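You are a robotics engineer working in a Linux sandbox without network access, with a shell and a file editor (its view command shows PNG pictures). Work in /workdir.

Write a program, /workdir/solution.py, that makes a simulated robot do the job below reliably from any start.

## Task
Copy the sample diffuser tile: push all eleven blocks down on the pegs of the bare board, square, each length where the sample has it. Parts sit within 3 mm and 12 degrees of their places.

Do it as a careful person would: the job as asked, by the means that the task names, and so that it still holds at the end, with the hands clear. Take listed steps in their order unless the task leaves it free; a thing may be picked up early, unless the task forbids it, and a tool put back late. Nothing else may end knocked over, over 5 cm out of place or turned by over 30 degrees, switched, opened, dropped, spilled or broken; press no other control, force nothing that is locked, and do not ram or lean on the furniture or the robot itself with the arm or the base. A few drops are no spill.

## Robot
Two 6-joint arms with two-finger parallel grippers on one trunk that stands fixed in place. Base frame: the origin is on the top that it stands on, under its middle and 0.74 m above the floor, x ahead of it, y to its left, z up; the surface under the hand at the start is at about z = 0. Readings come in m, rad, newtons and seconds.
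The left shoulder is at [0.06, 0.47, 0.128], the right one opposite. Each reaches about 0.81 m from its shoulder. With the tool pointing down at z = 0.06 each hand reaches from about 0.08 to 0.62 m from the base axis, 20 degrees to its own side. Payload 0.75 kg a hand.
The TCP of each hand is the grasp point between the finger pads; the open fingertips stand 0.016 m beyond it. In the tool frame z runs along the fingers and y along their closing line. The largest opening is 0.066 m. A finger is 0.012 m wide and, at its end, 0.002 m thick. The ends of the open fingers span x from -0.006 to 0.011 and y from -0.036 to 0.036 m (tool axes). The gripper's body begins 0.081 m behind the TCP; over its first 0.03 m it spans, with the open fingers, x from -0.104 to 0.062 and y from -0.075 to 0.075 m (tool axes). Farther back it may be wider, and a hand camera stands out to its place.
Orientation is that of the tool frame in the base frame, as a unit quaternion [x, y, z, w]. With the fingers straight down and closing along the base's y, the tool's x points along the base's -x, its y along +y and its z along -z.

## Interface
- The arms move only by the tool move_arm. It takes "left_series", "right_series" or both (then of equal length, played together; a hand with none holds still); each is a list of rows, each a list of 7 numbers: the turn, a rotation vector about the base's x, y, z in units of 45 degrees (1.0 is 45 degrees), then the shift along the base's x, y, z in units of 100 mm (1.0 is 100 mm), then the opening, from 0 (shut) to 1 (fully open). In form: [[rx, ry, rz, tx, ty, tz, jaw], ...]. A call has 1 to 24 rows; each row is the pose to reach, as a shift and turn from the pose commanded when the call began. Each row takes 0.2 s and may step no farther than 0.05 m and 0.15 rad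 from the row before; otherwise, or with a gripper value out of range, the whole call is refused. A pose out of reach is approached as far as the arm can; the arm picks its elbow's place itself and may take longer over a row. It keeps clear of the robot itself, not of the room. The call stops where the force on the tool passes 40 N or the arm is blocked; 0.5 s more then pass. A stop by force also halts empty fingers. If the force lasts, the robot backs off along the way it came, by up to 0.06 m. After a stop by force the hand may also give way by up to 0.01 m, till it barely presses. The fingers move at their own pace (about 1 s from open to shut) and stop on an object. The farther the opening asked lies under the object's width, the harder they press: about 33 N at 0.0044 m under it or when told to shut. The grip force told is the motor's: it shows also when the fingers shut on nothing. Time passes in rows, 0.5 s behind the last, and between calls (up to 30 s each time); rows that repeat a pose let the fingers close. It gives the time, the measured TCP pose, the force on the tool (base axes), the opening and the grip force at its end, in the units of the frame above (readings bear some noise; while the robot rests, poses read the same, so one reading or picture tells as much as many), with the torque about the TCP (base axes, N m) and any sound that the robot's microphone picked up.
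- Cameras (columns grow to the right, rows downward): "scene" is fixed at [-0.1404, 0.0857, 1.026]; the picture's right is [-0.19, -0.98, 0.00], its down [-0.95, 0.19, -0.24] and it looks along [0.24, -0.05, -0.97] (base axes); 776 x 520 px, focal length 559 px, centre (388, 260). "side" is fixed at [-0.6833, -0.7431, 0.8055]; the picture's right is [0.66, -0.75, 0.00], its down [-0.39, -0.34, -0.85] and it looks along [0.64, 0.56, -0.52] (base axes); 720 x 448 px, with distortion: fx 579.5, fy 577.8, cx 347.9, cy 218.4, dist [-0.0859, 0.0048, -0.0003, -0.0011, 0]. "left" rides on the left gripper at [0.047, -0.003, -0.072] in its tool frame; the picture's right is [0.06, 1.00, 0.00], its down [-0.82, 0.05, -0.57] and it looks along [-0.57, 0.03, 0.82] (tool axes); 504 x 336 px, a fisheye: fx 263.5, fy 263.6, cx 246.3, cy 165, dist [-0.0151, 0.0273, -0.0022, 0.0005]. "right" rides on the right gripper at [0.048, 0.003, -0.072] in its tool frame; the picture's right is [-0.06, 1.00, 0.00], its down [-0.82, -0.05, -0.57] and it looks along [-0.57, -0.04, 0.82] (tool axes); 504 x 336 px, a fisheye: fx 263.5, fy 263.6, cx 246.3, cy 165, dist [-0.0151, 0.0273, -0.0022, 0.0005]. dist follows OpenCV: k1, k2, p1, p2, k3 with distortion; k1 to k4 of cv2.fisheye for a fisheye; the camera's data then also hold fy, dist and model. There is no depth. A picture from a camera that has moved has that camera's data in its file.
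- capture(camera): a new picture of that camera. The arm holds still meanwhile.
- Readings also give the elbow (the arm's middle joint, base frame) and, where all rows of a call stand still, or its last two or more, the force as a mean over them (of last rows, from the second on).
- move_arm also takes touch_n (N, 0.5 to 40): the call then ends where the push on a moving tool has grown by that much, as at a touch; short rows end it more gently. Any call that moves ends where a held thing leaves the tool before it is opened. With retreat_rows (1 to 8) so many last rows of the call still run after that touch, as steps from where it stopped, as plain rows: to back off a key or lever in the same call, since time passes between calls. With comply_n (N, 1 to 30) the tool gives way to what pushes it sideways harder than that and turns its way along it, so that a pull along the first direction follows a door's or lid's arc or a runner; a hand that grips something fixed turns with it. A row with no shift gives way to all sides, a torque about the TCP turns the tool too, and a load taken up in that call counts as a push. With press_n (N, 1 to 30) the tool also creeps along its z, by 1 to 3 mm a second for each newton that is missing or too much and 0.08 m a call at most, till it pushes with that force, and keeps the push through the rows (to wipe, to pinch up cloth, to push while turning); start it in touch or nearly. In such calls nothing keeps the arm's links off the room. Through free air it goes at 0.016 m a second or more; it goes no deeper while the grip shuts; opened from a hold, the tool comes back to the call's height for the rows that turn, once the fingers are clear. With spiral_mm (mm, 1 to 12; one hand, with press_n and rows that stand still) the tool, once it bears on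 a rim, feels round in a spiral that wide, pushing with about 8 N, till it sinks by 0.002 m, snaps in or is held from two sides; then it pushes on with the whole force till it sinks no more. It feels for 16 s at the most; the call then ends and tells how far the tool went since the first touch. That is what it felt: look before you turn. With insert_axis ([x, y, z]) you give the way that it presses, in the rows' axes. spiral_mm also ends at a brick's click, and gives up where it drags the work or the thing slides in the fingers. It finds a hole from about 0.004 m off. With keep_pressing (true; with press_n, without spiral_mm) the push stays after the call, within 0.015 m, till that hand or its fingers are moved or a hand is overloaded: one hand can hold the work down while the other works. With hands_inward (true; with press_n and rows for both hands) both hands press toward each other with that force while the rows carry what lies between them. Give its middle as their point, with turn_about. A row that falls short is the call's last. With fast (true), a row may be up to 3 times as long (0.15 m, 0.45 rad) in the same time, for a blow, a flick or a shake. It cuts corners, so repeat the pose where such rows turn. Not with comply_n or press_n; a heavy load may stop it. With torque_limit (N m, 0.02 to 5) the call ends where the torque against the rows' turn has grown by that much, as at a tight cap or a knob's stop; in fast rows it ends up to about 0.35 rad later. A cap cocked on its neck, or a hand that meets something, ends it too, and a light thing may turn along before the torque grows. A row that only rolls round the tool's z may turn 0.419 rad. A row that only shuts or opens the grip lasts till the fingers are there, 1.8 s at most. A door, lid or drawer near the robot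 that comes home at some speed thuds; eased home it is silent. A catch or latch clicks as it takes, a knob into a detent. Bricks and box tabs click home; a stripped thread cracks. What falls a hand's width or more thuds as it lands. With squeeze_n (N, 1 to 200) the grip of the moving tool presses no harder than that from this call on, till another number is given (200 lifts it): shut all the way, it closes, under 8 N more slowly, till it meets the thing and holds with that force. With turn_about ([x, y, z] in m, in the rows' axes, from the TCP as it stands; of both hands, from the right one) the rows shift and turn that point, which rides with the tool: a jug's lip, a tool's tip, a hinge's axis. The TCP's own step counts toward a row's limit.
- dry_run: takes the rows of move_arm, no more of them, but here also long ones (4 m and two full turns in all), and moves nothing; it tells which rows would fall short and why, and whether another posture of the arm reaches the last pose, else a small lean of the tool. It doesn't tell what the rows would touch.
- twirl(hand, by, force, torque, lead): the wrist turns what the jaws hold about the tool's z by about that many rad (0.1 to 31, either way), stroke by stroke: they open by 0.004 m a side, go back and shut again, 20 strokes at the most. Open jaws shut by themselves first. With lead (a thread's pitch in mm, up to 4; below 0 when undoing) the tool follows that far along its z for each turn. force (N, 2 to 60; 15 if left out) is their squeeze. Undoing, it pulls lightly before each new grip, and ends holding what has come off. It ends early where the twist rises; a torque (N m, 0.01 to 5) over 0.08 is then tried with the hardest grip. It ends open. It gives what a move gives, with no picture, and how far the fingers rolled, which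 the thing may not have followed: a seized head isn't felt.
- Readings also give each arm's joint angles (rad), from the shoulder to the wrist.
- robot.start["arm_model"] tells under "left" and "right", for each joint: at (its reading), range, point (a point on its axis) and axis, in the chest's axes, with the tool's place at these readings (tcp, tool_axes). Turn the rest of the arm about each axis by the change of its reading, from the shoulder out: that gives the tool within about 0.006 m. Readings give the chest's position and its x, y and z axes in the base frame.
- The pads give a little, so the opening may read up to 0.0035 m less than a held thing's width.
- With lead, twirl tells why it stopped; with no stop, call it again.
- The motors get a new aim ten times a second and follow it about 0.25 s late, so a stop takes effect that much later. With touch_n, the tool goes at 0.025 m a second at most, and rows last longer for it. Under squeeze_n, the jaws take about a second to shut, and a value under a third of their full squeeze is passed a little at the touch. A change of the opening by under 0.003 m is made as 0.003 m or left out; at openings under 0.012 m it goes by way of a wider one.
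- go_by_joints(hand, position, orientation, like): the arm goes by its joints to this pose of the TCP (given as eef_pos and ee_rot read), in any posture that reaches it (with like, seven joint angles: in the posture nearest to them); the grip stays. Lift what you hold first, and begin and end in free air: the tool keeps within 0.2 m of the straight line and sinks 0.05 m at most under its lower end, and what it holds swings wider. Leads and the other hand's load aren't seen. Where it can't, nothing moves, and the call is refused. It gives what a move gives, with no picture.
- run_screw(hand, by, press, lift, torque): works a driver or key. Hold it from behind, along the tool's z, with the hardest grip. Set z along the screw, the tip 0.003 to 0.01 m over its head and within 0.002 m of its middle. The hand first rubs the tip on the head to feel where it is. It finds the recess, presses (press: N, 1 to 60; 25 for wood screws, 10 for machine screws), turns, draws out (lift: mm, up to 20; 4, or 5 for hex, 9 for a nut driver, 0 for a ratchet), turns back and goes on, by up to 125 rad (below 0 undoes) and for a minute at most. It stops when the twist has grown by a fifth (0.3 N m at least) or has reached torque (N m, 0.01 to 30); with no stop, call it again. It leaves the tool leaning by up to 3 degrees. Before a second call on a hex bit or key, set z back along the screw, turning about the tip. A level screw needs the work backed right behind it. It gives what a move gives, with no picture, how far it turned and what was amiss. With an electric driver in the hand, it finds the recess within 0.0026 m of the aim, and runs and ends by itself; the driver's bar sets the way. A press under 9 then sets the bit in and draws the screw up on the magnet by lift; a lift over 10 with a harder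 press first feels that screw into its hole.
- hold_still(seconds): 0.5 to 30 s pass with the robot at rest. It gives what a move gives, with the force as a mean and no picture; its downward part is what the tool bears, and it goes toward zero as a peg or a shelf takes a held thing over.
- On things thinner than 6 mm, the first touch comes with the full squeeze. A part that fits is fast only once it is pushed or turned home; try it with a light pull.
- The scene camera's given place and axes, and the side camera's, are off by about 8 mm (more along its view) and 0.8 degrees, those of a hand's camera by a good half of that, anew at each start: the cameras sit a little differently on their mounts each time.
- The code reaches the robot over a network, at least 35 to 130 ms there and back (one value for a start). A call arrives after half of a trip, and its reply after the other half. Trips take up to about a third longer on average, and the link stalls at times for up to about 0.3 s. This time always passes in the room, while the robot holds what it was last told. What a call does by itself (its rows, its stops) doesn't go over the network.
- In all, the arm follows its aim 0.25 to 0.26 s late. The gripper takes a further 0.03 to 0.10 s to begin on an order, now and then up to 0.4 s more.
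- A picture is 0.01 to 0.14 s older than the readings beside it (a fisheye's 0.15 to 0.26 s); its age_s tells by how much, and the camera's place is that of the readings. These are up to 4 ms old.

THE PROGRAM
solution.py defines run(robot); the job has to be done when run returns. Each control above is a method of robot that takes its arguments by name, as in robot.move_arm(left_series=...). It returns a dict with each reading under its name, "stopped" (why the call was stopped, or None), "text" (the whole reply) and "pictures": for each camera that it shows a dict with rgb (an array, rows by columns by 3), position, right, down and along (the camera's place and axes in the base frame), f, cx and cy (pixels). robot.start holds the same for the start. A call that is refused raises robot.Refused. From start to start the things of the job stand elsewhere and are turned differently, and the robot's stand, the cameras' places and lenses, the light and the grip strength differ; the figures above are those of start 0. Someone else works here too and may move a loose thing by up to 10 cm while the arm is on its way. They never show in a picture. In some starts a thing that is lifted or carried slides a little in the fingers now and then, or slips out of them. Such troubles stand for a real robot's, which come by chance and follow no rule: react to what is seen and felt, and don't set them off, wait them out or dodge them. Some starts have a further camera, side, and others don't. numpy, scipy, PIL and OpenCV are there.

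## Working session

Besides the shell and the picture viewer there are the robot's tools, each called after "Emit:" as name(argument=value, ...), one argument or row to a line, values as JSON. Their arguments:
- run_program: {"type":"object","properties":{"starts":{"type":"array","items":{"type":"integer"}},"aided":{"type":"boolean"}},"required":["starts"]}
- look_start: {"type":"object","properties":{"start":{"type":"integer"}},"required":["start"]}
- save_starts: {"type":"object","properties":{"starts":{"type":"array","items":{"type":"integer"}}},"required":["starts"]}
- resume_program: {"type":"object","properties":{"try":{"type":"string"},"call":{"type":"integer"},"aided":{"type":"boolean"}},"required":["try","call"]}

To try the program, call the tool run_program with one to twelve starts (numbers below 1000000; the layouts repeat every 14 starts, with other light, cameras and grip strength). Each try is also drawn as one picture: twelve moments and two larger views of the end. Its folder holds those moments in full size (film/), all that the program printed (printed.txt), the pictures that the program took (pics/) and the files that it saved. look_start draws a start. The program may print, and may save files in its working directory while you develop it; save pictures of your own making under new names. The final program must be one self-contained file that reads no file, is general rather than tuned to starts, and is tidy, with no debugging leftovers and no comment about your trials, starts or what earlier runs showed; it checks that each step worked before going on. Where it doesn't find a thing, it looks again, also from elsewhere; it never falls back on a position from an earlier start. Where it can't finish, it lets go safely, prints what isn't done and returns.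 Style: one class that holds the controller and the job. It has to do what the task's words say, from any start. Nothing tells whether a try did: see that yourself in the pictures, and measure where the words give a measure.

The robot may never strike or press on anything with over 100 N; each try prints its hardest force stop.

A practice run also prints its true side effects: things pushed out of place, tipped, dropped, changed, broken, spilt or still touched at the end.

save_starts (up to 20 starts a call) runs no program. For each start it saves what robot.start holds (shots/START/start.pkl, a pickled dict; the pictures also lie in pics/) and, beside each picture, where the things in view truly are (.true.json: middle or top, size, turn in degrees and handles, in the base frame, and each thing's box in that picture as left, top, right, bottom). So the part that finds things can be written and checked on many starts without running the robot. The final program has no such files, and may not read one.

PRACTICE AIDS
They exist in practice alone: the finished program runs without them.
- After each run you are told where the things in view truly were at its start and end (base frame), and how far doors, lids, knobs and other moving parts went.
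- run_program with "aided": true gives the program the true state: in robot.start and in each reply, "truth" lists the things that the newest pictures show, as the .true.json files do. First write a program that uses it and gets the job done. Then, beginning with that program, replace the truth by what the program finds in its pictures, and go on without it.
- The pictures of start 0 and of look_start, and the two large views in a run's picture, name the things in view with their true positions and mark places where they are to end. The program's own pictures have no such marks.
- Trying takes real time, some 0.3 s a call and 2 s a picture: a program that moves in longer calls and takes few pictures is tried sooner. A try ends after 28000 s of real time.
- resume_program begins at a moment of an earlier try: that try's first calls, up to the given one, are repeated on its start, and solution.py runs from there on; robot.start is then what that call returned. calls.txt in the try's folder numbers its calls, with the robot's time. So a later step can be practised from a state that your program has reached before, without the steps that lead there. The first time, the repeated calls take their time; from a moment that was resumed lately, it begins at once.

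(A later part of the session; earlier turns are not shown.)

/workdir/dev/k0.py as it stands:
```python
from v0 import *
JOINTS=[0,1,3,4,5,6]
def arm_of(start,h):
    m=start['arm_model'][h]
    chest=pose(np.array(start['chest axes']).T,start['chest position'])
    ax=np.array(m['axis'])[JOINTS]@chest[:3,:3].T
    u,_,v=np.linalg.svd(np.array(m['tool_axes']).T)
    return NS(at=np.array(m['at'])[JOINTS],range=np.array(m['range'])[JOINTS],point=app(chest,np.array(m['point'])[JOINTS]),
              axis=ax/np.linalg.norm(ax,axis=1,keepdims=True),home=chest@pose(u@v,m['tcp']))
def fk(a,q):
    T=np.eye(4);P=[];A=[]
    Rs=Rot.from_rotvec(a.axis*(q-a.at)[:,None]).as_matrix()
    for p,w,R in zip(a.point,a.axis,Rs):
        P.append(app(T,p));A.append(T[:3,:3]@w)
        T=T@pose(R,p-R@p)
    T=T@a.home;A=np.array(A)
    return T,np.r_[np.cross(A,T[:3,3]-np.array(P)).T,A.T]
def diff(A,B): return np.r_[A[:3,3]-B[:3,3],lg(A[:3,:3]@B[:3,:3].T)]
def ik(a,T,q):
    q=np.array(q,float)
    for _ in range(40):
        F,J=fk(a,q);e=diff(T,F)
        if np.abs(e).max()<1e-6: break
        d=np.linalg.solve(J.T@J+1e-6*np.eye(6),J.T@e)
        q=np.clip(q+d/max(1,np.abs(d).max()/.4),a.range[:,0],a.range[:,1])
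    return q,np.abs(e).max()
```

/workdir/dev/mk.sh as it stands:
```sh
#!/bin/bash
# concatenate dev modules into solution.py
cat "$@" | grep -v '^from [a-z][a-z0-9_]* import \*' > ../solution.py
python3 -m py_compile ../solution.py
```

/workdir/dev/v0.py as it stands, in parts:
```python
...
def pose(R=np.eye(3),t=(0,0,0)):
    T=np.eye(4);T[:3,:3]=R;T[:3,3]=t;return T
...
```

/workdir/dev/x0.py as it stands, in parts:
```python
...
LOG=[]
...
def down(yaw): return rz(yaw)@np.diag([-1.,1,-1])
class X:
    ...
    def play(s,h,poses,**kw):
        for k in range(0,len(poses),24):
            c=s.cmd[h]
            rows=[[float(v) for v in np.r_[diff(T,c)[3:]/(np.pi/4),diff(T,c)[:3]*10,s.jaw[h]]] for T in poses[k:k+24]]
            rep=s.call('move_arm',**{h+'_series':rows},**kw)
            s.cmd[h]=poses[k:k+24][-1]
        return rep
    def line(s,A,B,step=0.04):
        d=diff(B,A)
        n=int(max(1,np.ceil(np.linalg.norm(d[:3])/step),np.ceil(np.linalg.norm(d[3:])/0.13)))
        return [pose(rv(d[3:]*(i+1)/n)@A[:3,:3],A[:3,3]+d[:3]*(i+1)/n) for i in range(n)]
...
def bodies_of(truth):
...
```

Emit:
run_program(
  starts=[0],
  aided=true,
)

```text
start 0: the program ran to its end; ended at 154 s after 78 calls; force stops 0; side effects: none; picture: runs/004_start0/film.png
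truly, at the start (base frame, m): pegged diffuser board middle [0.162, -0.006, 0.015], turned -65.0 degrees; medium diffuser block middle [0.02, 0.186, 0.028], turned -102.0 degrees; short diffuser block middle [0.089, -0.236, 0.015], turned -75.0 degrees; long diffuser block middle [0.25, -0.155, 0.04], turned -76.0 degrees; short diffuser block middle [0.128, 0.216, 0.015], turned -99.0 degrees; short diffuser block middle [0.175, -0.326, 0.015], turned -75.0 degrees; extra long diffuser block middle [0.026, 0.094, 0.053], turned -103.0 degrees; long diffuser block middle [0.211, 0.199, 0.04], turned -89.0 degrees; long diffuser block middle [0.003, -0.237, 0.04], turned -72.0 degrees; short diffuser block middle [0.238, 0.269, 0.015], turned -118.0 degrees; extra long diffuser block middle [0.111, -0.159, 0.053], turned -73.0 degrees; medium diffuser block middle [0.206, -0.226, 0.028], turned -109.0 degrees; sample diffuser tile middle [0.391, -0.04, 0.062], turned -83.0 degrees; sample sign middle [0.441, -0.312, 0.107], turned -100.0 degrees; offcuts carton middle [0.5, 0.408, 0.06], turned -86.0 degrees
truly, at the end (base frame, m): pegged diffuser board middle [0.162, -0.006, 0.015], turned -65.0 degrees; medium diffuser block middle [0.02, 0.186, 0.028], turned -102.0 degrees; short diffuser block middle [0.089, -0.236, 0.015], turned -75.0 degrees; long diffuser block middle [0.25, -0.155, 0.04], turned -76.0 degrees; short diffuser block middle [0.128, 0.216, 0.015], turned -99.0 degrees; short diffuser block middle [0.175, -0.326, 0.015], turned -75.0 degrees; extra long diffuser block middle [0.026, 0.094, 0.053], turned -103.0 degrees; long diffuser block middle [0.211, 0.199, 0.04], turned -89.0 degrees; long diffuser block middle [0.003, -0.237, 0.04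], turned -72.0 degrees; short diffuser block middle [0.238, 0.269, 0.015], turned -118.0 degrees; extra long diffuser block middle [0.111, -0.159, 0.053], turned -73.0 degrees; medium diffuser block middle [0.206, -0.226, 0.028], turned -109.0 degrees; sample diffuser tile middle [0.391, -0.04, 0.062], turned -83.0 degrees; sample sign middle [0.441, -0.312, 0.107], turned -100.0 degrees
-0.16] 0.13
  read-cmd [-0.59  3.65 -4.37  1.27 -0.81  0.04] true-read [ 0.89 13.33  0.55  1.02  2.44  2.31] true-cmd [ 0.3  16.98 -3.82  2.31  1.66  2.32] settle [-0.1   0.04 -0.1 ] 0.15
  read-cmd [-2.1   4.56 -5.14  1.2  -0.81 -0.01] true-read [ 1.25 13.18  0.42  1.04  2.45  2.32] true-cmd [-0.85 17.73 -4.72  2.26  1.67  2.28] settle [-0.35 -0.24  0.14] 0.15
amp 1 20 1
  read-cmd [-2.06  4.92 -6.13  1.22 -0.74 -0.06] true-read [ 1.54 13.07  0.37  1.05  2.51  2.4 ] true-cmd [-0.52 17.99 -5.76  2.28  1.79  2.31] settle [-0.55  0.05 -0.13] 0.14
  read-cmd [-1.5   3.71 -8.04  1.27 -0.77  0.02] true-read [ 1.45 13.26  0.21  1.04  2.45  2.36] true-cmd [-0.05 16.97 -7.83  2.32  1.7   2.35] settle [-0.21  0.03  0.16] 0.13
  read-cmd [-1.61  5.38 -8.07  1.62 -0.66  0.14] true-read [ 1.39 12.96  0.05  0.99  2.51  2.35] true-cmd [-0.22 18.34 -8.03  2.63  1.88  2.45] settle [-0.53  0.01  0.06] 0.14
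  read-cmd [-2.25  4.24 -3.49  1.31 -0.76 -0.1 ] true-read [ 1.57 13.6   0.43  1.    2.47  2.3 ] true-cmd [-0.68 17.85 -3.06  2.32  1.74  2.16] settle [-0.24 -0.18 -0.16] 0.14
  read-cmd [-1.52  4.3  -5.86  1.2  -0.75  0.11] true-read [ 1.29 12.89  0.54  1.09  2.53  2.38] true-cmd [-0.24 17.19 -5.31  2.32  1.8   2.46] settle [-0.25 -0.02  0.08] 0.17
  read-cmd [-2.36  4.47 -4.64  1.26 -0.81 -0.09] true-read [ 1.59 13.34  0.26  1.07  2.51  2.45] true-cmd [-0.77 17.82 -4.39  2.35  1.72  2.32] settle [-0.26  0.02  0.31] 0.15
amp 1.5 20 1
  read-cmd [-2.2   3.76 -5.29  1.28 -0.77 -0.08] true-read [ 1.58 13.25  0.41  1.08  2.53  2.37] true-cmd [-0.62 17.01 -4.89  2.37  1.78  2.25] settle [-0.43 -0.08 -0.17] 0.15
  read-cmd [-1.14  3.96 -5.51  1.37 -0.7   0.11] true-read [ 1.48 13.57  0.13  1.    2.47  2.41] true-cmd [ 0.35 17.53 -5.39  2.38  1.79  2.48] settle [-0.22 -0.31 -0.11] 0.14
  read-cmd [-1.42  2.86 -4.35  0.93 -0.74  0.04] true-read [ 1.76 13.49  0.2   1.06  2.48  2.39] true-cmd [ 0.34 16.36 -4.16  2.01  1.75  2.4 ] settle [-0.67 -0.29  0.08] 0.13
  read-cmd [-0.57  3.6  -5.69  1.13 -0.8   0.19] true-read [ 1.49 13.45  0.15  1.05  2.45  2.38] true-cmd [ 0.92 17.05 -5.54  2.2   1.68  2.54] settle [-0.54 -0.38  0.09] 0.14
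  read-cmd [-1.94  3.32 -4.68  1.   -0.75  0.  ] true-read [ 1.4  12.97  0.15  1.07  2.53  2.39] true-cmd [-0.54 16.29 -4.53  2.09  1.8   2.36] settle [-0.35 -0.18 -0.05] 0.15
  read-cmd [-2.13  2.57 -4.14  0.87 -0.82 -0.01] true-read [ 1.37 13.3   0.07  1.05  2.51  2.38] true-cmd [-0.75 15.87 -4.07  1.94  1.7   2.34] settle [-0.48 -0.16  0.28] 0.14
```

```bash
cd /workdir; cat $(ls -d runs/* | tail -1)/printed.txt
```

```text
amp 0 0 1
  read-cmd [ 1.22  1.67  0.7   0.24 -0.74  0.14] true-read [ 1.56 13.33  0.23  1.    2.44  2.29] true-cmd [ 2.78 15.    0.93  1.25  1.7   2.41] settle [-0.55 -0.15 -0.02] 0.13
  read-cmd [-1.46  1.74 -5.5   1.01 -0.72 -0.01] true-read [ 1.48 13.07  0.15  1.06  2.46  2.36] true-cmd [ 0.02 14.81 -5.35  2.08  1.76  2.33] settle [-0.38 -0.02  0.09] 0.13
  read-cmd [-0.69  4.1  -4.29  1.06 -0.72  0.04] true-read [ 1.6  13.31  0.11  1.04  2.48  2.38] true-cmd [ 0.91 17.41 -4.18  2.12  1.78  2.39] settle [-0.56  0.01  0.02] 0.15
  read-cmd [-3.8   4.87 -2.79  1.03 -0.7  -0.14] true-read [ 1.41 13.38  0.36  1.02  2.46  2.35] true-cmd [-2.39 18.24 -2.43  2.06  1.78  2.18] settle [-0.5  -0.    0.26] 0.14
  read-cmd [-2.88  1.26 -2.02  0.68 -0.74 -0.01] true-read [ 1.5  13.36  0.37  1.14  2.52  2.38] true-cmd [-1.39 14.63 -1.65  1.84  1.79  2.34] settle [-0.3  -0.2  -0.21] 0.14
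  read-cmd [ 0.01  5.41 -3.06  0.85 -0.87 -0.08] true-read [ 1.36 13.25  0.32  1.04  2.47  2.35] true-cmd [ 1.38 18.66 -2.74  1.91  1.62  2.24] settle [-0.43 -0.16  0.02] 0.15
amp 1 10 1
  read-cmd [-1.74  2.47 -5.16  1.03 -0.91 -0.  ] true-read [ 1.52 13.5   0.44  1.03  2.47  2.36] true-cmd [-0.22 15.97 -4.72  2.07  1.58  2.32] settle [-0.27 -0.04  0.21] 0.14
  read-cmd [-1.78  3.13 -9.12  1.47 -0.64  0.02] true-read [ 1.48 13.21  0.55  1.01  2.55  2.34] true-cmd [-0.3  16.33 -8.57  2.49  1.95  2.32] settle [-0.82 -0.06 -0.19] 0.16
  read-cmd [-1.71  2.76 -8.39  1.27 -0.67  0.03] true-read [ 1.49 13.3  -0.01  1.05  2.55  2.38] true-cmd [-0.22 16.06 -8.4   2.34  1.91  2.38] settle [-0.54 -0.36  0.22] 0.14
  read-cmd [-2.93  5.86 -3.9   1.37 -0.71 -0.01] true-read [ 1.61 13.38  0.45  1.05  2.5   2.4 ] true-cmd [-1.33 19.24 -3.45  2.43  1.82  2.35] settle [-0.44 -0.2  -0.04] 0.14
  read-cmd [-3.14  3.98 -4.32  1.13 -0.77  0.02] true-read [ 1.65 13.23  0.3   1.06  2.48  2.29] true-cmd [-1.48 17.2  -4.02  2.2   1.74  2.28] settle [-0.54 -0.22  0.16] 0.13
  read-cmd [-0.17  3.43 -9.46  1.44 -0.77 -0.  ] true-read [ 1.26 13.28  0.01  1.02  2.5   2.4 ] true-cmd [ 1.09 16.71 -9.45  2.47  1.76  2.36] settle [-0.33 -0.18  0.01] 0.12
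amp 1.5 10 1
  read-cmd [-2.3   4.   -5.42  1.28 -0.74 -0.06] true-read [ 1.65 13.29  0.05  1.01  2.52  2.37] true-cmd [-0.65 17.29 -5.37  2.31  1.81  2.27] settle [-0.52 -0.19  0.23] 0.14
  read-cmd [-2.85  3.34 -8.24  1.26 -0.58  0.02] true-read [ 1.57 13.01  0.27  1.04  2.42  2.4 ] true-cmd [-1.28 16.35 -7.96  2.31  1.87  2.39] settle [-0.58  0.09  0.14] 0.13
  read-cmd [-1.06  4.46 -7.43  1.36 -0.83 -0.05] true-read [ 1.55 13.13  0.38  1.08  2.49  2.38] true-cmd [ 0.49 17.59 -7.05  2.46  1.7   2.29] settle [-0.44  0.07  0.24] 0.13
  read-cmd [-0.26  4.51 -6.91  1.39 -0.72  0.08] true-read [ 1.33 13.13  0.3   1.02  2.52  2.4 ] true-cmd [ 1.07 17.63 -6.61  2.43  1.83  2.43] settle [-0.56 -0.1   0.12] 0.15
  read-cmd [-2.05  4.23 -6.95  1.41 -0.6   0.03] true-read [ 1.51 13.13  0.22  1.1   2.6   2.43] true-cmd [-0.54 17.36 -6.73  2.52  2.03  2.43] settle [-0.35 -0.1   0.07] 0.13
  read-cmd [-1.02  3.39 -6.64  1.29 -0.79  0.02] true-read [ 1.61 13.13  0.14  1.02  2.51  2.38] true-cmd [ 0.59 16.51 -6.5   2.33  1.74  2.37] settle [-0.48 -0.12  0.  ] 0.14
amp 1 10 2
  read-cmd [-0.64  4.68 -6.34  1.3  -0.96 -0.13] true-read [ 1.61 13.17  0.32  1.08  2.52  2.43] true-cmd [ 0.97 17.85 -6.02  2.4   1.6   2.26] settle [-0.37 -0.1   0.1 ] 0.13
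  read-cmd [-1.67  3.68 -6.03  1.11 -0.72  0.03] true-read [ 1.55 13.23  0.38  1.08  2.52  2.33] true-cmd [-0.12 16.9  -5.65  2.2   1.83  2.32] settle [-0.7  -0.09  0.01] 0.14
  read-cmd [-1.78  3.92 -6.19  1.02 -0.73  0.01] true-read [ 1.33 13.15  0.03  1.05  2.47  2.38] true-cmd [-0.45 17.07 -6.16  2.08  1.77  2.36] settle [-0.33  0.06  0.16] 0.13
  read-cmd [-2.14  4.14 -6.92  1.53 -0.7  -0.11] true-read [ 1.45 13.38  0.22  1.07  2.47  2.38] true-cmd [-0.69 17.52 -6.7   2.61  1.8   2.24] settle [-0.31 -0.09 -0.16] 0.13
  read-cmd [-0.59  3.65 -4.37  1.27 -0.81  0.04] true-read [ 0.89 13.33  0.55  1.02  2.44  2.31] true-cmd [ 0.3  16.98 -3.82  2.31  1.66  2.32] settle [-0.1   0.04 -0.1 ] 0.15
  read-cmd [-2.1   4.56 -5.14  1.2  -0.81 -0.01] true-read [ 1.25 13.18  0.42  1.04  2.45  2.32] true-cmd [-0.85 17.73 -4.72  2.26  1.67  2.28] settle [-0.35 -0.24  0.14] 0.15
amp 1 20 1
  read-cmd [-2.06  4.92 -6.13  1.22 -0.74 -0.06] true-read [ 1.54 13.07  0.37  1.05  2.51  2.4 ] true-cmd [-0.52 17.99 -5.76  2.28  1.79  2.31] settle [-0.55  0.05 -0.13] 0.14
  read-cmd [-1.5   3.71 -8.04  1.27 -0.77  0.02] true-read [ 1.45 13.26  0.21  1.04  2.45  2.36] true-cmd [-0.05 16.97 -7.83  2.32  1.7   2.35] settle [-0.21  0.03  0.16] 0.13
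  read-cmd [-1.61  5.38 -8.07  1.62 -0.66  0.14] true-read [ 1.39 12.96  0.05  0.99  2.51  2.35] true-cmd [-0.22 18.34 -8.03  2.63  1.88  2.45] settle [-0.53  0.01  0.06] 0.14
  read-cmd [-2.25  4.24 -3.49  1.31 -0.76 -0.1 ] true-read [ 1.57 13.6   0.43  1.    2.47  2.3 ] true-cmd [-0.68 17.85 -3.06  2.32  1.74  2.16] settle [-0.24 -0.18 -0.16] 0.14
  read-cmd [-1.52  4.3  -5.86  1.2  -0.75  0.11] true-read [ 1.29 12.89  0.54  1.09  2.53  2.38] true-cmd [-0.24 17.19 -5.31  2.32  1.8   2.46] settle [-0.25 -0.02  0.08] 0.17
  read-cmd [-2.36  4.47 -4.64  1.26 -0.81 -0.09] true-read [ 1.59 13.34  0.26  1.07  2.51  2.45] true-cmd [-0.77 17.82 -4.39  2.35  1.72  2.32] settle [-0.26  0.02  0.31] 0.15
amp 1.5 20 1
  read-cmd [-2.2   3.76 -5.29  1.28 -0.77 -0.08] true-read [ 1.58 13.25  0.41  1.08  2.53  2.37] true-cmd [-0.62 17.01 -4.89  2.37  1.78  2.25] settle [-0.43 -0.08 -0.17] 0.15
  read-cmd [-1.14  3.96 -5.51  1.37 -0.7   0.11] true-read [ 1.48 13.57  0.13  1.    2.47  2.41] true-cmd [ 0.35 17.53 -5.39  2.38  1.79  2.48] settle [-0.22 -0.31 -0.11] 0.14
  read-cmd [-1.42  2.86 -4.35  0.93 -0.74  0.04] true-read [ 1.76 13.49  0.2   1.06  2.48  2.39] true-cmd [ 0.34 16.36 -4.16  2.01  1.75  2.4 ] settle [-0.67 -0.29  0.08] 0.13
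  read-cmd [-0.57  3.6  -5.69  1.13 -0.8   0.19] true-read [ 1.49 13.45  0.15  1.05  2.45  2.38] true-cmd [ 0.92 17.05 -5.54  2.2   1.68  2.54] settle [-0.54 -0.38  0.09] 0.14
  read-cmd [-1.94  3.32 -4.68  1.   -0.75  0.  ] true-read [ 1.4  12.97  0.15  1.07  2.53  2.39] true-cmd [-0.54 16.29 -4.53  2.09  1.8   2.36] settle [-0.35 -0.18 -0.05] 0.15
  read-cmd [-2.13  2.57 -4.14  0.87 -0.82 -0.01] true-read [ 1.37 13.3   0.07  1.05  2.51  2.38] true-cmd [-0.75 15.87 -4.07  1.94  1.7   2.34] settle [-0.48 -0.16  0.28] 0.14
```

```bash
cd /workdir/dev; cat > x2.py <<'E'
def run(robot):
    x=X(robot)
    try:
        B=bodies_of(robot.start['truth'])
        for h in ('right','left'):
            T=x.cmd[h].copy();T[2,3]=0.26;x.play(h,x.line(x.cmd[h],T))
            T=pose(down(0),(0.2,.3 if h=='left' else -.3,.26));x.play(h,x.line(x.cmd[h],T))
        for h in ('left','right'):
            T0=pose(down(0),(0.16,0.03 if h=='left' else -0.03,0.1))
            T=T0.copy();T[2,3]=.2
            x.play(h,x.line(x.cmd[h],T));x.play(h,x.line(x.cmd[h],T0))
            q0,e=ik(x.arm[h],T0,x.q(h))
            sc=np.array([1,1.5,-1.5,2,1.5,2])*1e-3
            seq=list(range(0,15,1))+[14,14,14]+list(range(13,-15,-1))+[-14,-14,-14]+[10,10,10,-10,-10,-10,11,-11,12,-12]
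            for k in seq:
                q=q0+sc*k*1.5
                x.play(h,[fk(x.arm[h],q)[0]]*2)
                print(h,k,np.round((q-q0)*1000,1),np.round((x.q(h)-q0)*1000,1),x.last[h+'_contact_force'])
            x.play(h,x.line(x.cmd[h],T))
            T=pose(down(0),(0.2,.3 if h=='left' else -.3,.26));x.play(h,x.line(x.cmd[h],T))
    finally:
        pickle.dump(LOG,open('log.pkl','wb'))
E
./mk.sh v0.py v1.py v2.py k0.py x0.py x2.py
```

```text
(no output)
```

Emit:
run_program(
  starts=[0,3,5],
  aided=true,
)

```text
start 0: the program ran to its end; ended at 134 s after 130 calls; force stops 0; side effects: none; picture: runs/005_start0/film.png
truly, at the start (base frame, m): pegged diffuser board middle [0.162, -0.006, 0.015], turned -65.0 degrees; medium diffuser block middle [0.02, 0.186, 0.028], turned -102.0 degrees; short diffuser block middle [0.089, -0.236, 0.015], turned -75.0 degrees; long diffuser block middle [0.25, -0.155, 0.04], turned -76.0 degrees; short diffuser block middle [0.128, 0.216, 0.015], turned -99.0 degrees; short diffuser block middle [0.175, -0.326, 0.015], turned -75.0 degrees; extra long diffuser block middle [0.026, 0.094, 0.053], turned -103.0 degrees; long diffuser block middle [0.211, 0.199, 0.04], turned -89.0 degrees; long diffuser block middle [0.003, -0.237, 0.04], turned -72.0 degrees; short diffuser block middle [0.238, 0.269, 0.015], turned -118.0 degrees; extra long diffuser block middle [0.111, -0.159, 0.053], turned -73.0 degrees; medium diffuser block middle [0.206, -0.226, 0.028], turned -109.0 degrees; sample diffuser tile middle [0.391, -0.04, 0.062], turned -83.0 degrees; sample sign middle [0.441, -0.312, 0.107], turned -100.0 degrees; offcuts carton middle [0.5, 0.408, 0.06], turned -86.0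 degrees
truly, at the end (base frame, m): pegged diffuser board middle [0.162, -0.006, 0.015], turned -65.0 degrees; medium diffuser block middle [0.02, 0.186, 0.028], turned -102.0 degrees; short diffuser block middle [0.089, -0.236, 0.015], turned -75.0 degrees; long diffuser block middle [0.25, -0.155, 0.04], turned -76.0 degrees; short diffuser block middle [0.128, 0.216, 0.015], turned -99.0 degrees; short diffuser block middle [0.175, -0.326, 0.015], turned -75.0 degrees; extra long diffuser block middle [0.026, 0.094, 0.053], turned -103.0 degrees; long diffuser block middle [0.211, 0.199, 0.04], turned -89.0 degrees; long diffuser block middle [0.003, -0.237, 0.04], turned -72.0 degrees; short diffuser block middle [0.238, 0.269, 0.015], turned -118.0 degrees; extra long diffuser block middle [0.111, -0.159, 0.053], turned -73.0 degrees; medium diffuser block middle [0.206, -0.226, 0.028], turned -109.0 degrees; sample sign middle [0.441, -0.312, 0.107], turned -100.0 degrees; offcuts carton middle [0.5, 0.408, 0.06], turned -86.0 degrees; sample diffuser tile middle [0.391, -0.04, 0.062], turned -83.0 degrees
9.  -6.8 -9. ] [  6.    2.    8.9 -19.8  -1.7   5.5] [0.5, 3.4, -0.2]
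right -4 [ -6.  -9.   9. -12.  -9. -12.] [  4.   -0.    8.9 -19.8  -1.7   0.5] [0.2, 2.5, -0.9]
right -5 [ -7.5 -11.2  11.2 -15.  -11.2 -15. ] [  2.   -7.   18.9 -24.8 -12.7   0.5] [0.3, 3.8, -0.5]
right -6 [ -9.  -13.5  13.5 -18.  -13.5 -18. ] [  2.   -7.   18.9 -24.8 -12.7   0.5] [0.4, 3.6, 0.1]
right -7 [-10.5 -15.7  15.7 -21.  -15.7 -21. ] [ -0.   -9.   18.9 -30.8 -12.7  -8.5] [0.4, 3.7, -0.2]
right -8 [-12. -18.  18. -24. -18. -24.] [ -3.  -10.   20.9 -30.8 -12.7 -12.5] [0.6, 4.4, -0.2]
right -9 [-13.5 -20.2  20.3 -27.  -20.3 -27. ] [ -3.  -17.   29.9 -33.8 -24.7 -12.5] [0.5, 3.8, -0.4]
right -10 [-15.  -22.5  22.5 -30.  -22.5 -30. ] [ -5.  -17.   31.9 -37.8 -28.7 -20.5] [0.1, 3.2, 0.3]
right -11 [-16.5 -24.7  24.8 -33.  -24.8 -33. ] [ -7.  -21.   34.9 -37.8 -28.7 -22.5] [-0.1, 3.4, -0.9]
right -12 [-18. -27.  27. -36. -27. -36.] [ -8.  -23.   34.9 -42.8 -28.7 -24.5] [0.6, 3.7, 0.3]
right -13 [-19.5 -29.2  29.2 -39.  -29.2 -39. ] [-12.  -24.   34.9 -42.8 -28.7 -26.5] [-1.0, 1.4, -0.6]
right -14 [-21.  -31.5  31.5 -42.  -31.5 -42. ] [-12.  -24.   34.9 -47.8 -28.7 -33.5] [0.2, 2.0, -1.1]
right -14 [-21.  -31.5  31.5 -42.  -31.5 -42. ] [-12.  -24.   34.9 -47.8 -28.7 -33.5] [0.2, 2.1, -0.6]
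right -14 [-21.  -31.5  31.5 -42.  -31.5 -42. ] [-12.  -24.   34.9 -47.8 -28.7 -33.5] [-0.2, 1.6, -0.3]
right -14 [-21.  -31.5  31.5 -42.  -31.5 -42. ] [-14.  -26.   34.9 -47.8 -28.7 -33.5] [-0.2, 2.3, 0.1]
right 10 [ 15.   22.5 -22.5  30.   22.5  30. ] [ 16.   12.  -10.1  18.2  24.3  35.5] [-0.8, -2.8, -0.3]
right 10 [ 15.   22.5 -22.5  30.   22.5  30. ] [ 16.   12.  -10.1  20.2  24.3  36.5] [-1.0, -3.0, -0.4]
right 10 [ 15.   22.5 -22.5  30.   22.5  30. ] [ 16.   12.  -12.1  20.2  24.3  36.5] [-1.4, -2.8, 0.5]
right -10 [-15.  -22.5  22.5 -30.  -22.5 -30. ] [ -1.   -7.   17.9 -38.8 -15.7 -13.5] [0.3, 2.8, 0.1]
right -10 [-15.  -22.5  22.5 -30.  -22.5 -30. ] [ -1.   -7.   17.9 -38.8 -15.7 -13.5] [0.7, 4.0, -0.7]
right -10 [-15.  -22.5  22.5 -30.  -22.5 -30. ] [ -3.   -7.   17.9 -38.8 -17.7 -13.5] [0.4, 2.6, 0.6]
right 11 [ 16.5  24.7 -24.8  33.   24.8  33. ] [21.  10.  -8.1 15.2 22.3 40.5] [-0.8, -3.2, -0.4]
right -11 [-16.5 -24.7  24.8 -33.  -24.8 -33. ] [ -8.  -17.   27.9 -38.8 -24.7 -22.5] [-0.1, 3.6, 0.4]
right 12 [ 18.  27. -27.  36.  27.  36.] [ 18.   10.  -12.1  25.2  31.3  38.5] [0.1, -3.1, 0.0]
right -12 [-18. -27.  27. -36. -27. -36.] [-10.  -19.   29.9 -42.8 -26.7 -24.5] [0.6, 3.7, -0.1]

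start 3: the program ran to its end; ended at 131 s after 130 calls; force stops 0; side effects: none; picture: runs/005_start3/film.png
truly, at the start (base frame, m): pegged diffuser board middle [0.159, -0.049, 0.015], turned -114.0 degrees; medium diffuser block middle [0.002, 0.092, 0.028], turned -124.0 degrees; short diffuser block middle [0.136, -0.329, 0.015], turned -110.0 degrees; long diffuser block middle [0.002, -0.117, 0.04], turned -64.0 degrees; short diffuser block middle [0.098, 0.246, 0.015], turned -97.0 degrees; short diffuser block middle [0.204, -0.375, 0.015], turned -86.0 degrees; extra long diffuser block middle [0.095, 0.153, 0.053], turned -97.0 degrees; long diffuser block middle [0.174, 0.111, 0.04], turned -97.0 degrees; long diffuser block middle [0.03, -0.213, 0.04], turned -83.0 degrees; short diffuser block middle [0.219, 0.215, 0.015], turned -96.0 degrees; extra long diffuser block middle [0.233, -0.266, 0.053], turned -91.0 degrees; medium diffuser block middle [0.2, -0.209, 0.028], turned -76.0 degrees; sample diffuser tile middle [0.4, 0.008, 0.062], turned -126.0 degrees; offcuts carton middle [0.5, 0.408, 0.06], turned -86.0 degrees; sample sign middle [0.393, -0.321, 0.107], turned -109.0 degrees
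truly, at the end (base frame, m): pegged diffuser board middle [0.159, -0.049, 0.015], turned -114.0 degrees; medium diffuser block middle [0.002, 0.092, 0.028], turned -124.0 degrees; short diffuser block middle [0.136, -0.329, 0.015], turned -110.0 degrees; long diffuser block middle [0.002, -0.117, 0.04], turned -64.0 degrees; short diffuser block middle [0.098, 0.246, 0.015], turned -97.0 degrees; short diffuser block middle [0.204, -0.375, 0.015], turned -86.0 degrees; extra long diffuser block middle [0.095, 0.153, 0.053], turned -97.0 degrees; long diffuser block middle [0.174, 0.111, 0.04], turned -97.0 degrees; long diffuser block middle [0.03, -0.213, 0.04], turned -83.0 degrees; short diffuser block middle [0.219, 0.215, 0.015], turned -96.0 degrees; extra long diffuser block middle [0.233, -0.266, 0.053], turned -91.0 degrees; medium diffuser block middle [0.2, -0.209, 0.028], turned -76.0 degrees; sample sign middle [0.393, -0.321, 0.107], turned -109.0 degrees; offcuts carton middle [0.5, 0.408, 0.06], turned -86.0 degrees; sample diffuser tile middle [0.4, 0.008, 0.062], turned -126.0 degrees
 ] [  5.8   8.7  65.7 -16.8 -75.3   5.3] [0.8, 2.3, 0.0]
right -4 [ -6.  -9.   9. -12.  -9. -12.] [  3.8   6.7  68.7 -16.8 -77.3   1.3] [0.7, 3.5, -0.7]
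right -5 [ -7.5 -11.2  11.2 -15.  -11.2 -15. ] [  1.8   4.7  68.7 -19.8 -79.3  -5.7] [0.6, 2.9, -0.4]
right -6 [ -9.  -13.5  13.5 -18.  -13.5 -18. ] [ -3.2   4.7  70.7 -19.8 -81.3 -10.7] [-0.5, 3.2, -0.9]
right -7 [-10.5 -15.7  15.7 -21.  -15.7 -21. ] [ -3.2   3.7  72.7 -31.8 -81.3 -10.7] [0.2, 2.3, -0.4]
right -8 [-12. -18.  18. -24. -18. -24.] [ -3.2   3.7  72.7 -31.8 -79.3 -10.7] [0.5, 2.0, -1.1]
right -9 [-13.5 -20.2  20.3 -27.  -20.3 -27. ] [ -3.2  -0.3  72.7 -37.8 -81.3 -10.7] [-0.1, 4.0, 0.2]
right -10 [-15.  -22.5  22.5 -30.  -22.5 -30. ] [ -5.2  -5.3  77.7 -40.8 -86.3 -17.7] [0.8, 4.0, -0.3]
right -11 [-16.5 -24.7  24.8 -33.  -24.8 -33. ] [ -7.2  -5.3  77.7 -40.8 -88.3 -19.7] [0.2, 3.5, -0.3]
right -12 [-18. -27.  27. -36. -27. -36.] [-10.2  -9.3  79.7 -42.8 -88.3 -22.7] [-0.1, 2.9, -0.4]
right -13 [-19.5 -29.2  29.2 -39.  -29.2 -39. ] [-10.2 -14.3  86.7 -45.8 -95.3 -27.7] [-0.1, 2.7, -0.5]
right -14 [-21.  -31.5  31.5 -42.  -31.5 -42. ] [-15.2 -14.3  86.7 -45.8 -95.3 -33.7] [0.8, 2.2, -1.0]
right -14 [-21.  -31.5  31.5 -42.  -31.5 -42. ] [-15.2 -14.3  86.7 -45.8 -95.3 -33.7] [1.2, 1.8, -0.7]
right -14 [-21.  -31.5  31.5 -42.  -31.5 -42. ] [-15.2 -14.3  86.7 -45.8 -95.3 -33.7] [0.3, 2.6, -0.7]
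right -14 [-21.  -31.5  31.5 -42.  -31.5 -42. ] [-15.2 -14.3  86.7 -45.8 -95.3 -33.7] [-0.1, 2.1, -0.3]
right 10 [ 15.   22.5 -22.5  30.   22.5  30. ] [ 19.8  13.7  51.7  13.2 -44.3  36.3] [-0.7, -3.3, -0.1]
right 10 [ 15.   22.5 -22.5  30.   22.5  30. ] [ 19.8  13.7  49.7  13.2 -44.3  36.3] [-0.4, -3.5, -0.5]
right 10 [ 15.   22.5 -22.5  30.   22.5  30. ] [ 19.8  13.7  49.7  13.2 -44.3  36.3] [-0.4, -2.5, -0.6]
right -10 [-15.  -22.5  22.5 -30.  -22.5 -30. ] [ -7.2  -9.3  82.7 -38.8 -88.3 -13.7] [0.9, 3.5, -0.2]
right -10 [-15.  -22.5  22.5 -30.  -22.5 -30. ] [ -7.2  -9.3  84.7 -40.8 -89.3 -13.7] [0.5, 2.8, 0.0]
right -10 [-15.  -22.5  22.5 -30.  -22.5 -30. ] [ -7.2  -9.3  84.7 -40.8 -89.3 -13.7] [0.4, 4.2, -0.5]
right 11 [ 16.5  24.7 -24.8  33.   24.8  33. ] [ 19.8  16.7  51.7  22.2 -48.3  33.3] [-0.9, -1.9, -1.0]
right -11 [-16.5 -24.7  24.8 -33.  -24.8 -33. ] [-10.2  -9.3  87.7 -38.8 -93.3 -17.7] [0.7, 3.1, 0.1]
right 12 [ 18.  27. -27.  36.  27.  36.] [ 22.8  18.7  51.7  25.2 -48.3  38.3] [-0.5, -2.8, -0.7]
right -12 [-18. -27.  27. -36. -27. -36.] [ -8.2 -10.3  84.7 -44.8 -89.3 -17.7] [1.2, 3.6, -0.2]

start 5: the program ran to its end; ended at 132 s after 130 calls; force stops 0; side effects: none; picture: runs/005_start5/film.png
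truly, at the start (base frame, m): pegged diffuser board middle [0.153, -0.06, 0.015], turned -97.0 degrees; medium diffuser block middle [-0.034, 0.119, 0.028], turned -67.0 degrees; short diffuser block middle [0.127, -0.304, 0.015], turned -67.0 degrees; long diffuser block middle [0.117, -0.229, 0.04], turned -103.0 degrees; short diffuser block middle [0.162, 0.234, 0.015], turned -83.0 degrees; short diffuser block middle [0.227, -0.275, 0.015], turned -109.0 degrees; extra long diffuser block middle [0.141, 0.131, 0.053], turned -100.0 degrees; long diffuser block middle [0.252, 0.178, 0.04], turned -43.0 degrees; long diffuser block middle [0.0, -0.146, 0.04], turned -118.0 degrees; short diffuser block middle [0.114, 0.317, 0.015], turned -120.0 degrees; extra long diffuser block middle [0.273, -0.193, 0.053], turned -127.0 degrees; medium diffuser block middle [0.187, -0.214, 0.028], turned -100.0 degrees; sample diffuser tile middle [0.428, 0.094, 0.062], turned -56.0 degrees; offcuts carton middle [0.5, 0.408, 0.06], turned -86.0 degrees; sample sign middle [0.456, -0.253, 0.107], turned -79.0 degrees
truly, at the end (base frame, m): pegged diffuser board middle [0.153, -0.06, 0.015], turned -97.0 degrees; medium diffuser block middle [-0.034, 0.119, 0.028], turned -67.0 degrees; short diffuser block middle [0.127, -0.304, 0.015], turned -67.0 degrees; long diffuser block middle [0.117, -0.229, 0.04], turned -103.0 degrees; short diffuser block middle [0.162, 0.234, 0.015], turned -83.0 degrees; short diffuser block middle [0.227, -0.275, 0.015], turned -109.0 degrees; extra long diffuser block middle [0.141, 0.131, 0.053], turned -100.0 degrees; long diffuser block middle [0.252, 0.178, 0.04], turned -43.0 degrees; long diffuser block middle [0.0, -0.146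, 0.04], turned -118.0 degrees; short diffuser block middle [0.114, 0.317, 0.015], turned -120.0 degrees; extra long diffuser block middle [0.273, -0.193, 0.053], turned -127.0 degrees; medium diffuser block middle [0.187, -0.214, 0.028], turned -100.0 degrees; sample sign middle [0.456, -0.253, 0.107], turned -79.0 degrees; offcuts carton middle [0.5, 0.408, 0.06], turned -86.0 degrees; sample diffuser tile middle [0.428, 0.094, 0.062], turned -56.0 degrees

right -3 [-4.5 -6.7  6.8 -9.  -6.8 -9. ] [  1.8   2.4  17.3 -12.8 -11.4   3.1] [0.9, 3.5, 0.1]
right -4 [ -6.  -9.   9. -12.  -9. -12.] [ -1.2   0.4  17.3 -17.8 -13.4  -1.9] [0.2, 2.7, 0.4]
right -5 [ -7.5 -11.2  11.2 -15.  -11.2 -15. ] [ -3.2  -2.6  23.3 -17.8 -18.4 -12.9] [1.0, 3.6, 0.0]
right -6 [ -9.  -13.5  13.5 -18.  -13.5 -18. ] [ -3.2  -4.6  23.3 -21.8 -18.4 -12.9] [0.8, 3.4, -1.0]
right -7 [-10.5 -15.7  15.7 -21.  -15.7 -21. ] [ -3.2  -6.6  23.3 -21.8 -18.4 -12.9] [1.0, 3.8, -0.5]
right -8 [-12. -18.  18. -24. -18. -24.] [ -5.2  -8.6  26.3 -26.8 -18.4 -12.9] [0.3, 3.3, -0.2]
right -9 [-13.5 -20.2  20.3 -27.  -20.3 -27. ] [ -8.2 -13.6  30.3 -30.8 -23.4 -22.9] [0.8, 3.7, -0.9]
right -10 [-15.  -22.5  22.5 -30.  -22.5 -30. ] [-10.2 -15.6  31.3 -35.8 -23.4 -24.9] [-0.3, 3.7, -0.4]
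right -11 [-16.5 -24.7  24.8 -33.  -24.8 -33. ] [-10.2 -16.6  31.3 -35.8 -23.4 -24.9] [0.9, 3.5, -0.2]
right -12 [-18. -27.  27. -36. -27. -36.] [-12.2 -20.6  37.3 -38.8 -30.4 -33.9] [1.1, 3.7, 0.7]
right -13 [-19.5 -29.2  29.2 -39.  -29.2 -39. ] [-14.2 -22.6  40.3 -44.8 -32.4 -34.9] [1.0, 3.7, -0.1]
right -14 [-21.  -31.5  31.5 -42.  -31.5 -42. ] [-14.2 -23.6  40.3 -44.8 -32.4 -34.9] [0.1, 2.5, -1.0]
right -14 [-21.  -31.5  31.5 -42.  -31.5 -42. ] [-15.2 -23.6  40.3 -44.8 -32.4 -34.9] [0.5, 1.8, -0.8]
right -14 [-21.  -31.5  31.5 -42.  -31.5 -42. ] [-15.2 -23.6  40.3 -44.8 -32.4 -34.9] [-0.4, 1.7, -0.1]
right -14 [-21.  -31.5  31.5 -42.  -31.5 -42. ] [-15.2 -23.6  40.3 -44.8 -32.4 -34.9] [0.7, 1.8, -0.9]
right 10 [ 15.   22.5 -22.5  30.   22.5  30. ] [17.8  7.4 -1.7 23.2 16.6 31.1] [-0.1, -2.2, 0.1]
right 10 [ 15.   22.5 -22.5  30.   22.5  30. ] [17.8  7.4 -1.7 23.2 16.6 31.1] [-0.8, -2.9, -0.1]
right 10 [ 15.   22.5 -22.5  30.   22.5  30. ] [17.8  7.4 -1.7 23.2 16.6 31.1] [-0.5, -2.7, 0.3]
right -10 [-15.  -22.5  22.5 -30.  -22.5 -30. ] [-14.2  -9.6  21.3 -33.8 -18.4 -22.9] [0.6, 3.0, 0.2]
right -10 [-15.  -22.5  22.5 -30.  -22.5 -30. ] [-14.2  -9.6  23.3 -33.8 -18.4 -22.9] [0.6, 2.9, -0.9]
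right -10 [-15.  -22.5  22.5 -30.  -22.5 -30. ] [-14.2 -11.6  23.3 -33.8 -20.4 -22.9] [1.0, 4.2, 0.5]
right 11 [ 16.5  24.7 -24.8  33.   24.8  33. ] [15.8 12.4 -8.7 25.2 21.6 31.1] [-0.2, -2.9, -0.6]
right -11 [-16.5 -24.7  24.8 -33.  -24.8 -33. ] [-17.2  -9.6  23.3 -35.8 -21.4 -31.9] [-0.3, 4.4, 0.9]
right 12 [ 18.  27. -27.  36.  27.  36.] [17.8 12.4 -6.7 25.2 18.6 35.1] [-0.6, -2.7, 0.1]
right -12 [-18. -27.  27. -36. -27. -36.] [-15.2  -9.6  23.3 -35.8 -27.4 -29.9] [0.1, 4.4, 0.0]
```

```bash
cd /workdir/dev; cat > plot.py <<'E'
import cv2,numpy as np
def plot(series,size=(250,250),title='',lim=None):
    w,h=size;im=np.full((h,w,3),255,np.uint8)
    xs=np.concatenate([np.asarray(s[0],float) for s in series]);ys=np.concatenate([np.asarray(s[1],float) for s in series])
    x0,x1,y0,y1=lim if lim else (xs.min(),xs.max(),ys.min(),ys.max())
    x1+=1e-9;y1+=1e-9
    cols=[(200,0,0),(0,0,220),(0,150,0),(0,140,200),(150,0,150),(0,0,0)]
    f=lambda x,y:(int(8+(x-x0)/(x1-x0)*(w-16)),int(h-14-(y-y0)/(y1-y0)*(h-30)))
    if y0<0<y1: cv2.line(im,f(x0,0),f(x1,0),(210,210,210))
    if x0<0<x1: cv2.line(im,f(0,y0),f(0,y1),(210,210,210))
    for s,c in zip(series,cols*5):
        pts=[f(x,y) for x,y in zip(s[0],s[1])]
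        if len(s)<3:
            for a,b in zip(pts,pts[1:]): cv2.line(im,a,b,c,1,cv2.LINE_AA)
        for a in pts: cv2.circle(im,a,2,c,-1)
    cv2.putText(im,f'{title} y[{y0:.1f},{y1:.1f}]',(2,11),0,.38,(0,0,0));cv2.putText(im,f'x[{x0:.1f},{x1:.1f}]',(2,h-2),0,.38,(0,0,0))
    cv2.rectangle(im,(0,0),(w-1,h-1),(150,150,150))
    return im
def grid(ims,n):
    ims=list(ims)
    while len(ims)%n: ims.append(np.zeros_like(ims[0]))
    return np.vstack([np.hstack(ims[i:i+n]) for i in range(0,len(ims),n)])
E
cat > t6.py <<'E'
from plot import *
import re
ims=[]
for s in (0,3,5):
    for h in ('left','right'):
        rows=[[float(x) for x in re.findall(r'-?\d+\.\d*',l)] for l in open(f'../runs/005_start{s}/printed.txt') if l.startswith(h)]
        r=np.array(rows)
        for j in range(6): ims.append(plot([(r[:49,j],r[:49,6+j]),(r[49:,j],r[49:,6+j],'.')],(250,200),f'{s}{h[0]} j{j}'))
cv2.imwrite('../tmp/a.png',grid(ims,6))
E
python3 t6.py; grep left ../runs/005_start0/printed.txt | head -50
```

```text
left 0 [0. 0. 0. 0. 0. 0.] [  2.1 -10.9   7.   -7.8  -3.    2.8] [0.3, -0.9, 0.6]
left 1 [ 1.5  2.2 -2.3  3.   2.3  3. ] [  2.1 -10.9   7.   -7.8  -3.    2.8] [0.8, 0.0, 1.0]
left 2 [ 3.   4.5 -4.5  6.   4.5  6. ] [ 6.1 -7.9  9.  -5.8 -3.  13.8] [0.6, -0.1, 1.7]
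left 3 [ 4.5  6.7 -6.8  9.   6.8  9. ] [ 7.1 -5.9  9.  -5.8 -3.  14.8] [0.5, 0.8, 1.9]
left 4 [ 6.  9. -9. 12.  9. 12.] [11.1 -1.9  9.  -3.8  4.  16.8] [-0.6, 3.1, -0.1]
left 5 [  7.5  11.2 -11.2  15.   11.2  15. ] [11.1  1.1  7.   1.2  6.  21.8] [-0.2, 1.6, -0.6]
left 6 [  9.   13.5 -13.5  18.   13.5  18. ] [13.1  3.1  7.   2.2  7.  25.8] [-0.5, 2.7, -0.6]
left 7 [ 10.5  15.7 -15.7  21.   15.7  21. ] [13.1  6.1  7.   6.2  9.  25.8] [-0.1, 3.2, 0.3]
left 8 [ 12.  18. -18.  24.  18.  24.] [14.1  6.1  7.  15.2  7.  25.8] [-0.7, 1.4, -0.2]
left 9 [ 13.5  20.2 -20.3  27.   20.3  27. ] [14.1  6.1  5.  15.2  7.  25.8] [-1.2, 0.7, -0.6]
left 10 [ 15.   22.5 -22.5  30.   22.5  30. ] [18.1 10.1  5.  20.2 11.  35.8] [-0.2, 2.9, 0.5]
left 11 [ 16.5  24.7 -24.8  33.   24.8  33. ] [18.1 11.1  5.  20.2 11.  35.8] [0.0, 2.5, -0.4]
left 12 [ 18.  27. -27.  36.  27.  36.] [18.1 17.1  2.  25.2 18.  35.8] [0.1, 3.8, -0.3]
left 13 [ 19.5  29.2 -29.2  39.   29.2  39. ] [21.1 18.1  0.  25.2 18.  44.8] [-0.5, 3.0, 0.1]
left 14 [ 21.   31.5 -31.5  42.   31.5  42. ] [23.1 20.1 -2.  32.2 18.  46.8] [-1.1, 2.9, -0.2]
left 14 [ 21.   31.5 -31.5  42.   31.5  42. ] [23.1 20.1 -2.  34.2 18.  46.8] [-1.0, 3.3, -1.1]
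left 14 [ 21.   31.5 -31.5  42.   31.5  42. ] [23.1 20.1 -3.  34.2 18.  46.8] [-0.6, 2.0, -0.8]
left 14 [ 21.   31.5 -31.5  42.   31.5  42. ] [23.1 20.1 -3.  34.2 18.  46.8] [-0.6, 0.9, -0.6]
left 13 [ 19.5  29.2 -29.2  39.   29.2  39. ] [23.1 20.1 -3.  34.2 18.  46.8] [0.2, 1.9, -0.6]
left 12 [ 18.  27. -27.  36.  27.  36.] [23.1 22.1 -3.  23.2 23.  46.8] [-0.6, 2.7, -1.3]
left 11 [ 16.5  24.7 -24.8  33.   24.8  33. ] [23.1 22.1 -5.  25.2 21.  46.8] [-0.9, 3.1, -0.6]
left 10 [ 15.   22.5 -22.5  30.   22.5  30. ] [23.1 22.1 -5.  18.2 18.  44.8] [0.1, 0.7, 0.1]
left 9 [ 13.5  20.2 -20.3  27.   20.3  27. ] [23.1 22.1 -5.  18.2 18.  41.8] [-0.8, 0.2, -0.5]
left 8 [ 12.  18. -18.  24.  18.  24.] [23.1 20.1 -5.  15.2 14.  41.8] [-0.1, -1.3, 0.6]
left 7 [ 10.5  15.7 -15.7  21.   15.7  21. ] [23.1 20.1 -5.   9.2 13.  35.8] [-0.5, -2.5, 0.1]
left 6 [  9.   13.5 -13.5  18.   13.5  18. ] [18.1 20.1 -3.   9.2 13.  32.8] [0.0, -1.4, 0.1]
left 5 [  7.5  11.2 -11.2  15.   11.2  15. ] [18.1 20.1 -3.   6.2 11.  32.8] [0.6, -2.9, 0.0]
left 4 [ 6.  9. -9. 12.  9. 12.] [16.1 18.1  2.   4.2  0.  23.8] [0.1, -5.0, -0.4]
left 3 [ 4.5  6.7 -6.8  9.   6.8  9. ] [14.1 17.1  3.   4.2  0.  20.8] [-0.3, -3.4, -1.1]
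left 2 [ 3.   4.5 -4.5  6.   4.5  6. ] [11.1 15.1  5.  -0.8  0.  16.8] [0.6, -2.5, 0.2]
left 1 [ 1.5  2.2 -2.3  3.   2.3  3. ] [ 9.1 13.1  9.  -2.8 -7.  16.8] [-0.4, -4.8, 0.4]
left 0 [0. 0. 0. 0. 0. 0.] [ 9.1 11.1  9.  -7.8 -5.   9.8] [0.7, -3.1, -1.2]
left -1 [-1.5 -2.2  2.3 -3.  -2.3 -3. ] [ 6.1 10.1 10.  -7.8 -5.   6.8] [0.2, -3.5, -0.6]
left -2 [-3.  -4.5  4.5 -6.  -4.5 -6. ] [  4.1   5.1  17.  -12.8 -12.    4.8] [1.3, -2.8, -0.4]
left -3 [-4.5 -6.7  6.8 -9.  -6.8 -9. ] [  4.1   5.1  17.  -12.8 -10.    4.8] [-0.2, -2.5, -1.7]
left -4 [ -6.  -9.   9. -12.  -9. -12.] [  2.1   1.1  17.  -16.8 -15.   -2.2] [0.6, -3.6, -1.0]
left -5 [ -7.5 -11.2  11.2 -15.  -11.2 -15. ] [  0.1  -0.9  19.  -19.8 -17.   -2.2] [1.3, -3.9, -0.3]
left -6 [ -9.  -13.5  13.5 -18.  -13.5 -18. ] [ -0.9  -0.9  19.  -23.8 -17.   -9.2] [0.5, -4.6, -0.2]
left -7 [-10.5 -15.7  15.7 -21.  -15.7 -21. ] [ -2.9  -5.9  24.  -26.8 -21.  -11.2] [0.2, -2.8, -0.6]
left -8 [-12. -18.  18. -24. -18. -24.] [ -2.9  -7.9  24.  -28.8 -21.  -11.2] [0.7, -1.2, 0.0]
left -9 [-13.5 -20.2  20.3 -27.  -20.3 -27. ] [ -4.9  -7.9  26.  -31.8 -21.  -20.2] [0.0, -3.0, -0.4]
left -10 [-15.  -22.5  22.5 -30.  -22.5 -30. ] [ -7.9 -12.9  33.  -37.8 -28.  -21.2] [0.6, -3.3, -1.1]
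left -11 [-16.5 -24.7  24.8 -33.  -24.8 -33. ] [ -7.9 -12.9  33.  -37.8 -24.  -21.2] [-0.5, -1.9, -0.8]
left -12 [-18. -27.  27. -36. -27. -36.] [ -7.9 -17.9  38.  -44.8 -33.  -25.2] [0.4, -3.2, 0.2]
left -13 [-19.5 -29.2  29.2 -39.  -29.2 -39. ] [-11.9 -19.9  38.  -44.8 -33.  -28.2] [0.5, -3.7, 0.2]
left -14 [-21.  -31.5  31.5 -42.  -31.5 -42. ] [-13.9 -19.9  38.  -44.8 -33.  -32.2] [0.2, -3.5, -0.8]
left -14 [-21.  -31.5  31.5 -42.  -31.5 -42. ] [-13.9 -19.9  40.  -44.8 -33.  -32.2] [0.4, -2.7, 0.5]
left -14 [-21.  -31.5  31.5 -42.  -31.5 -42. ] [-13.9 -19.9  40.  -44.8 -33.  -32.2] [1.2, -3.3, -0.1]
left -14 [-21.  -31.5  31.5 -42.  -31.5 -42. ] [-14.9 -21.9  40.  -44.8 -33.  -32.2] [0.7, -2.1, 0.3]
left 10 [ 15.   22.5 -22.5  30.   22.5  30. ] [18.1  8.1  3.  16.2 16.  30.8] [-0.4, 4.4, -0.5]
```

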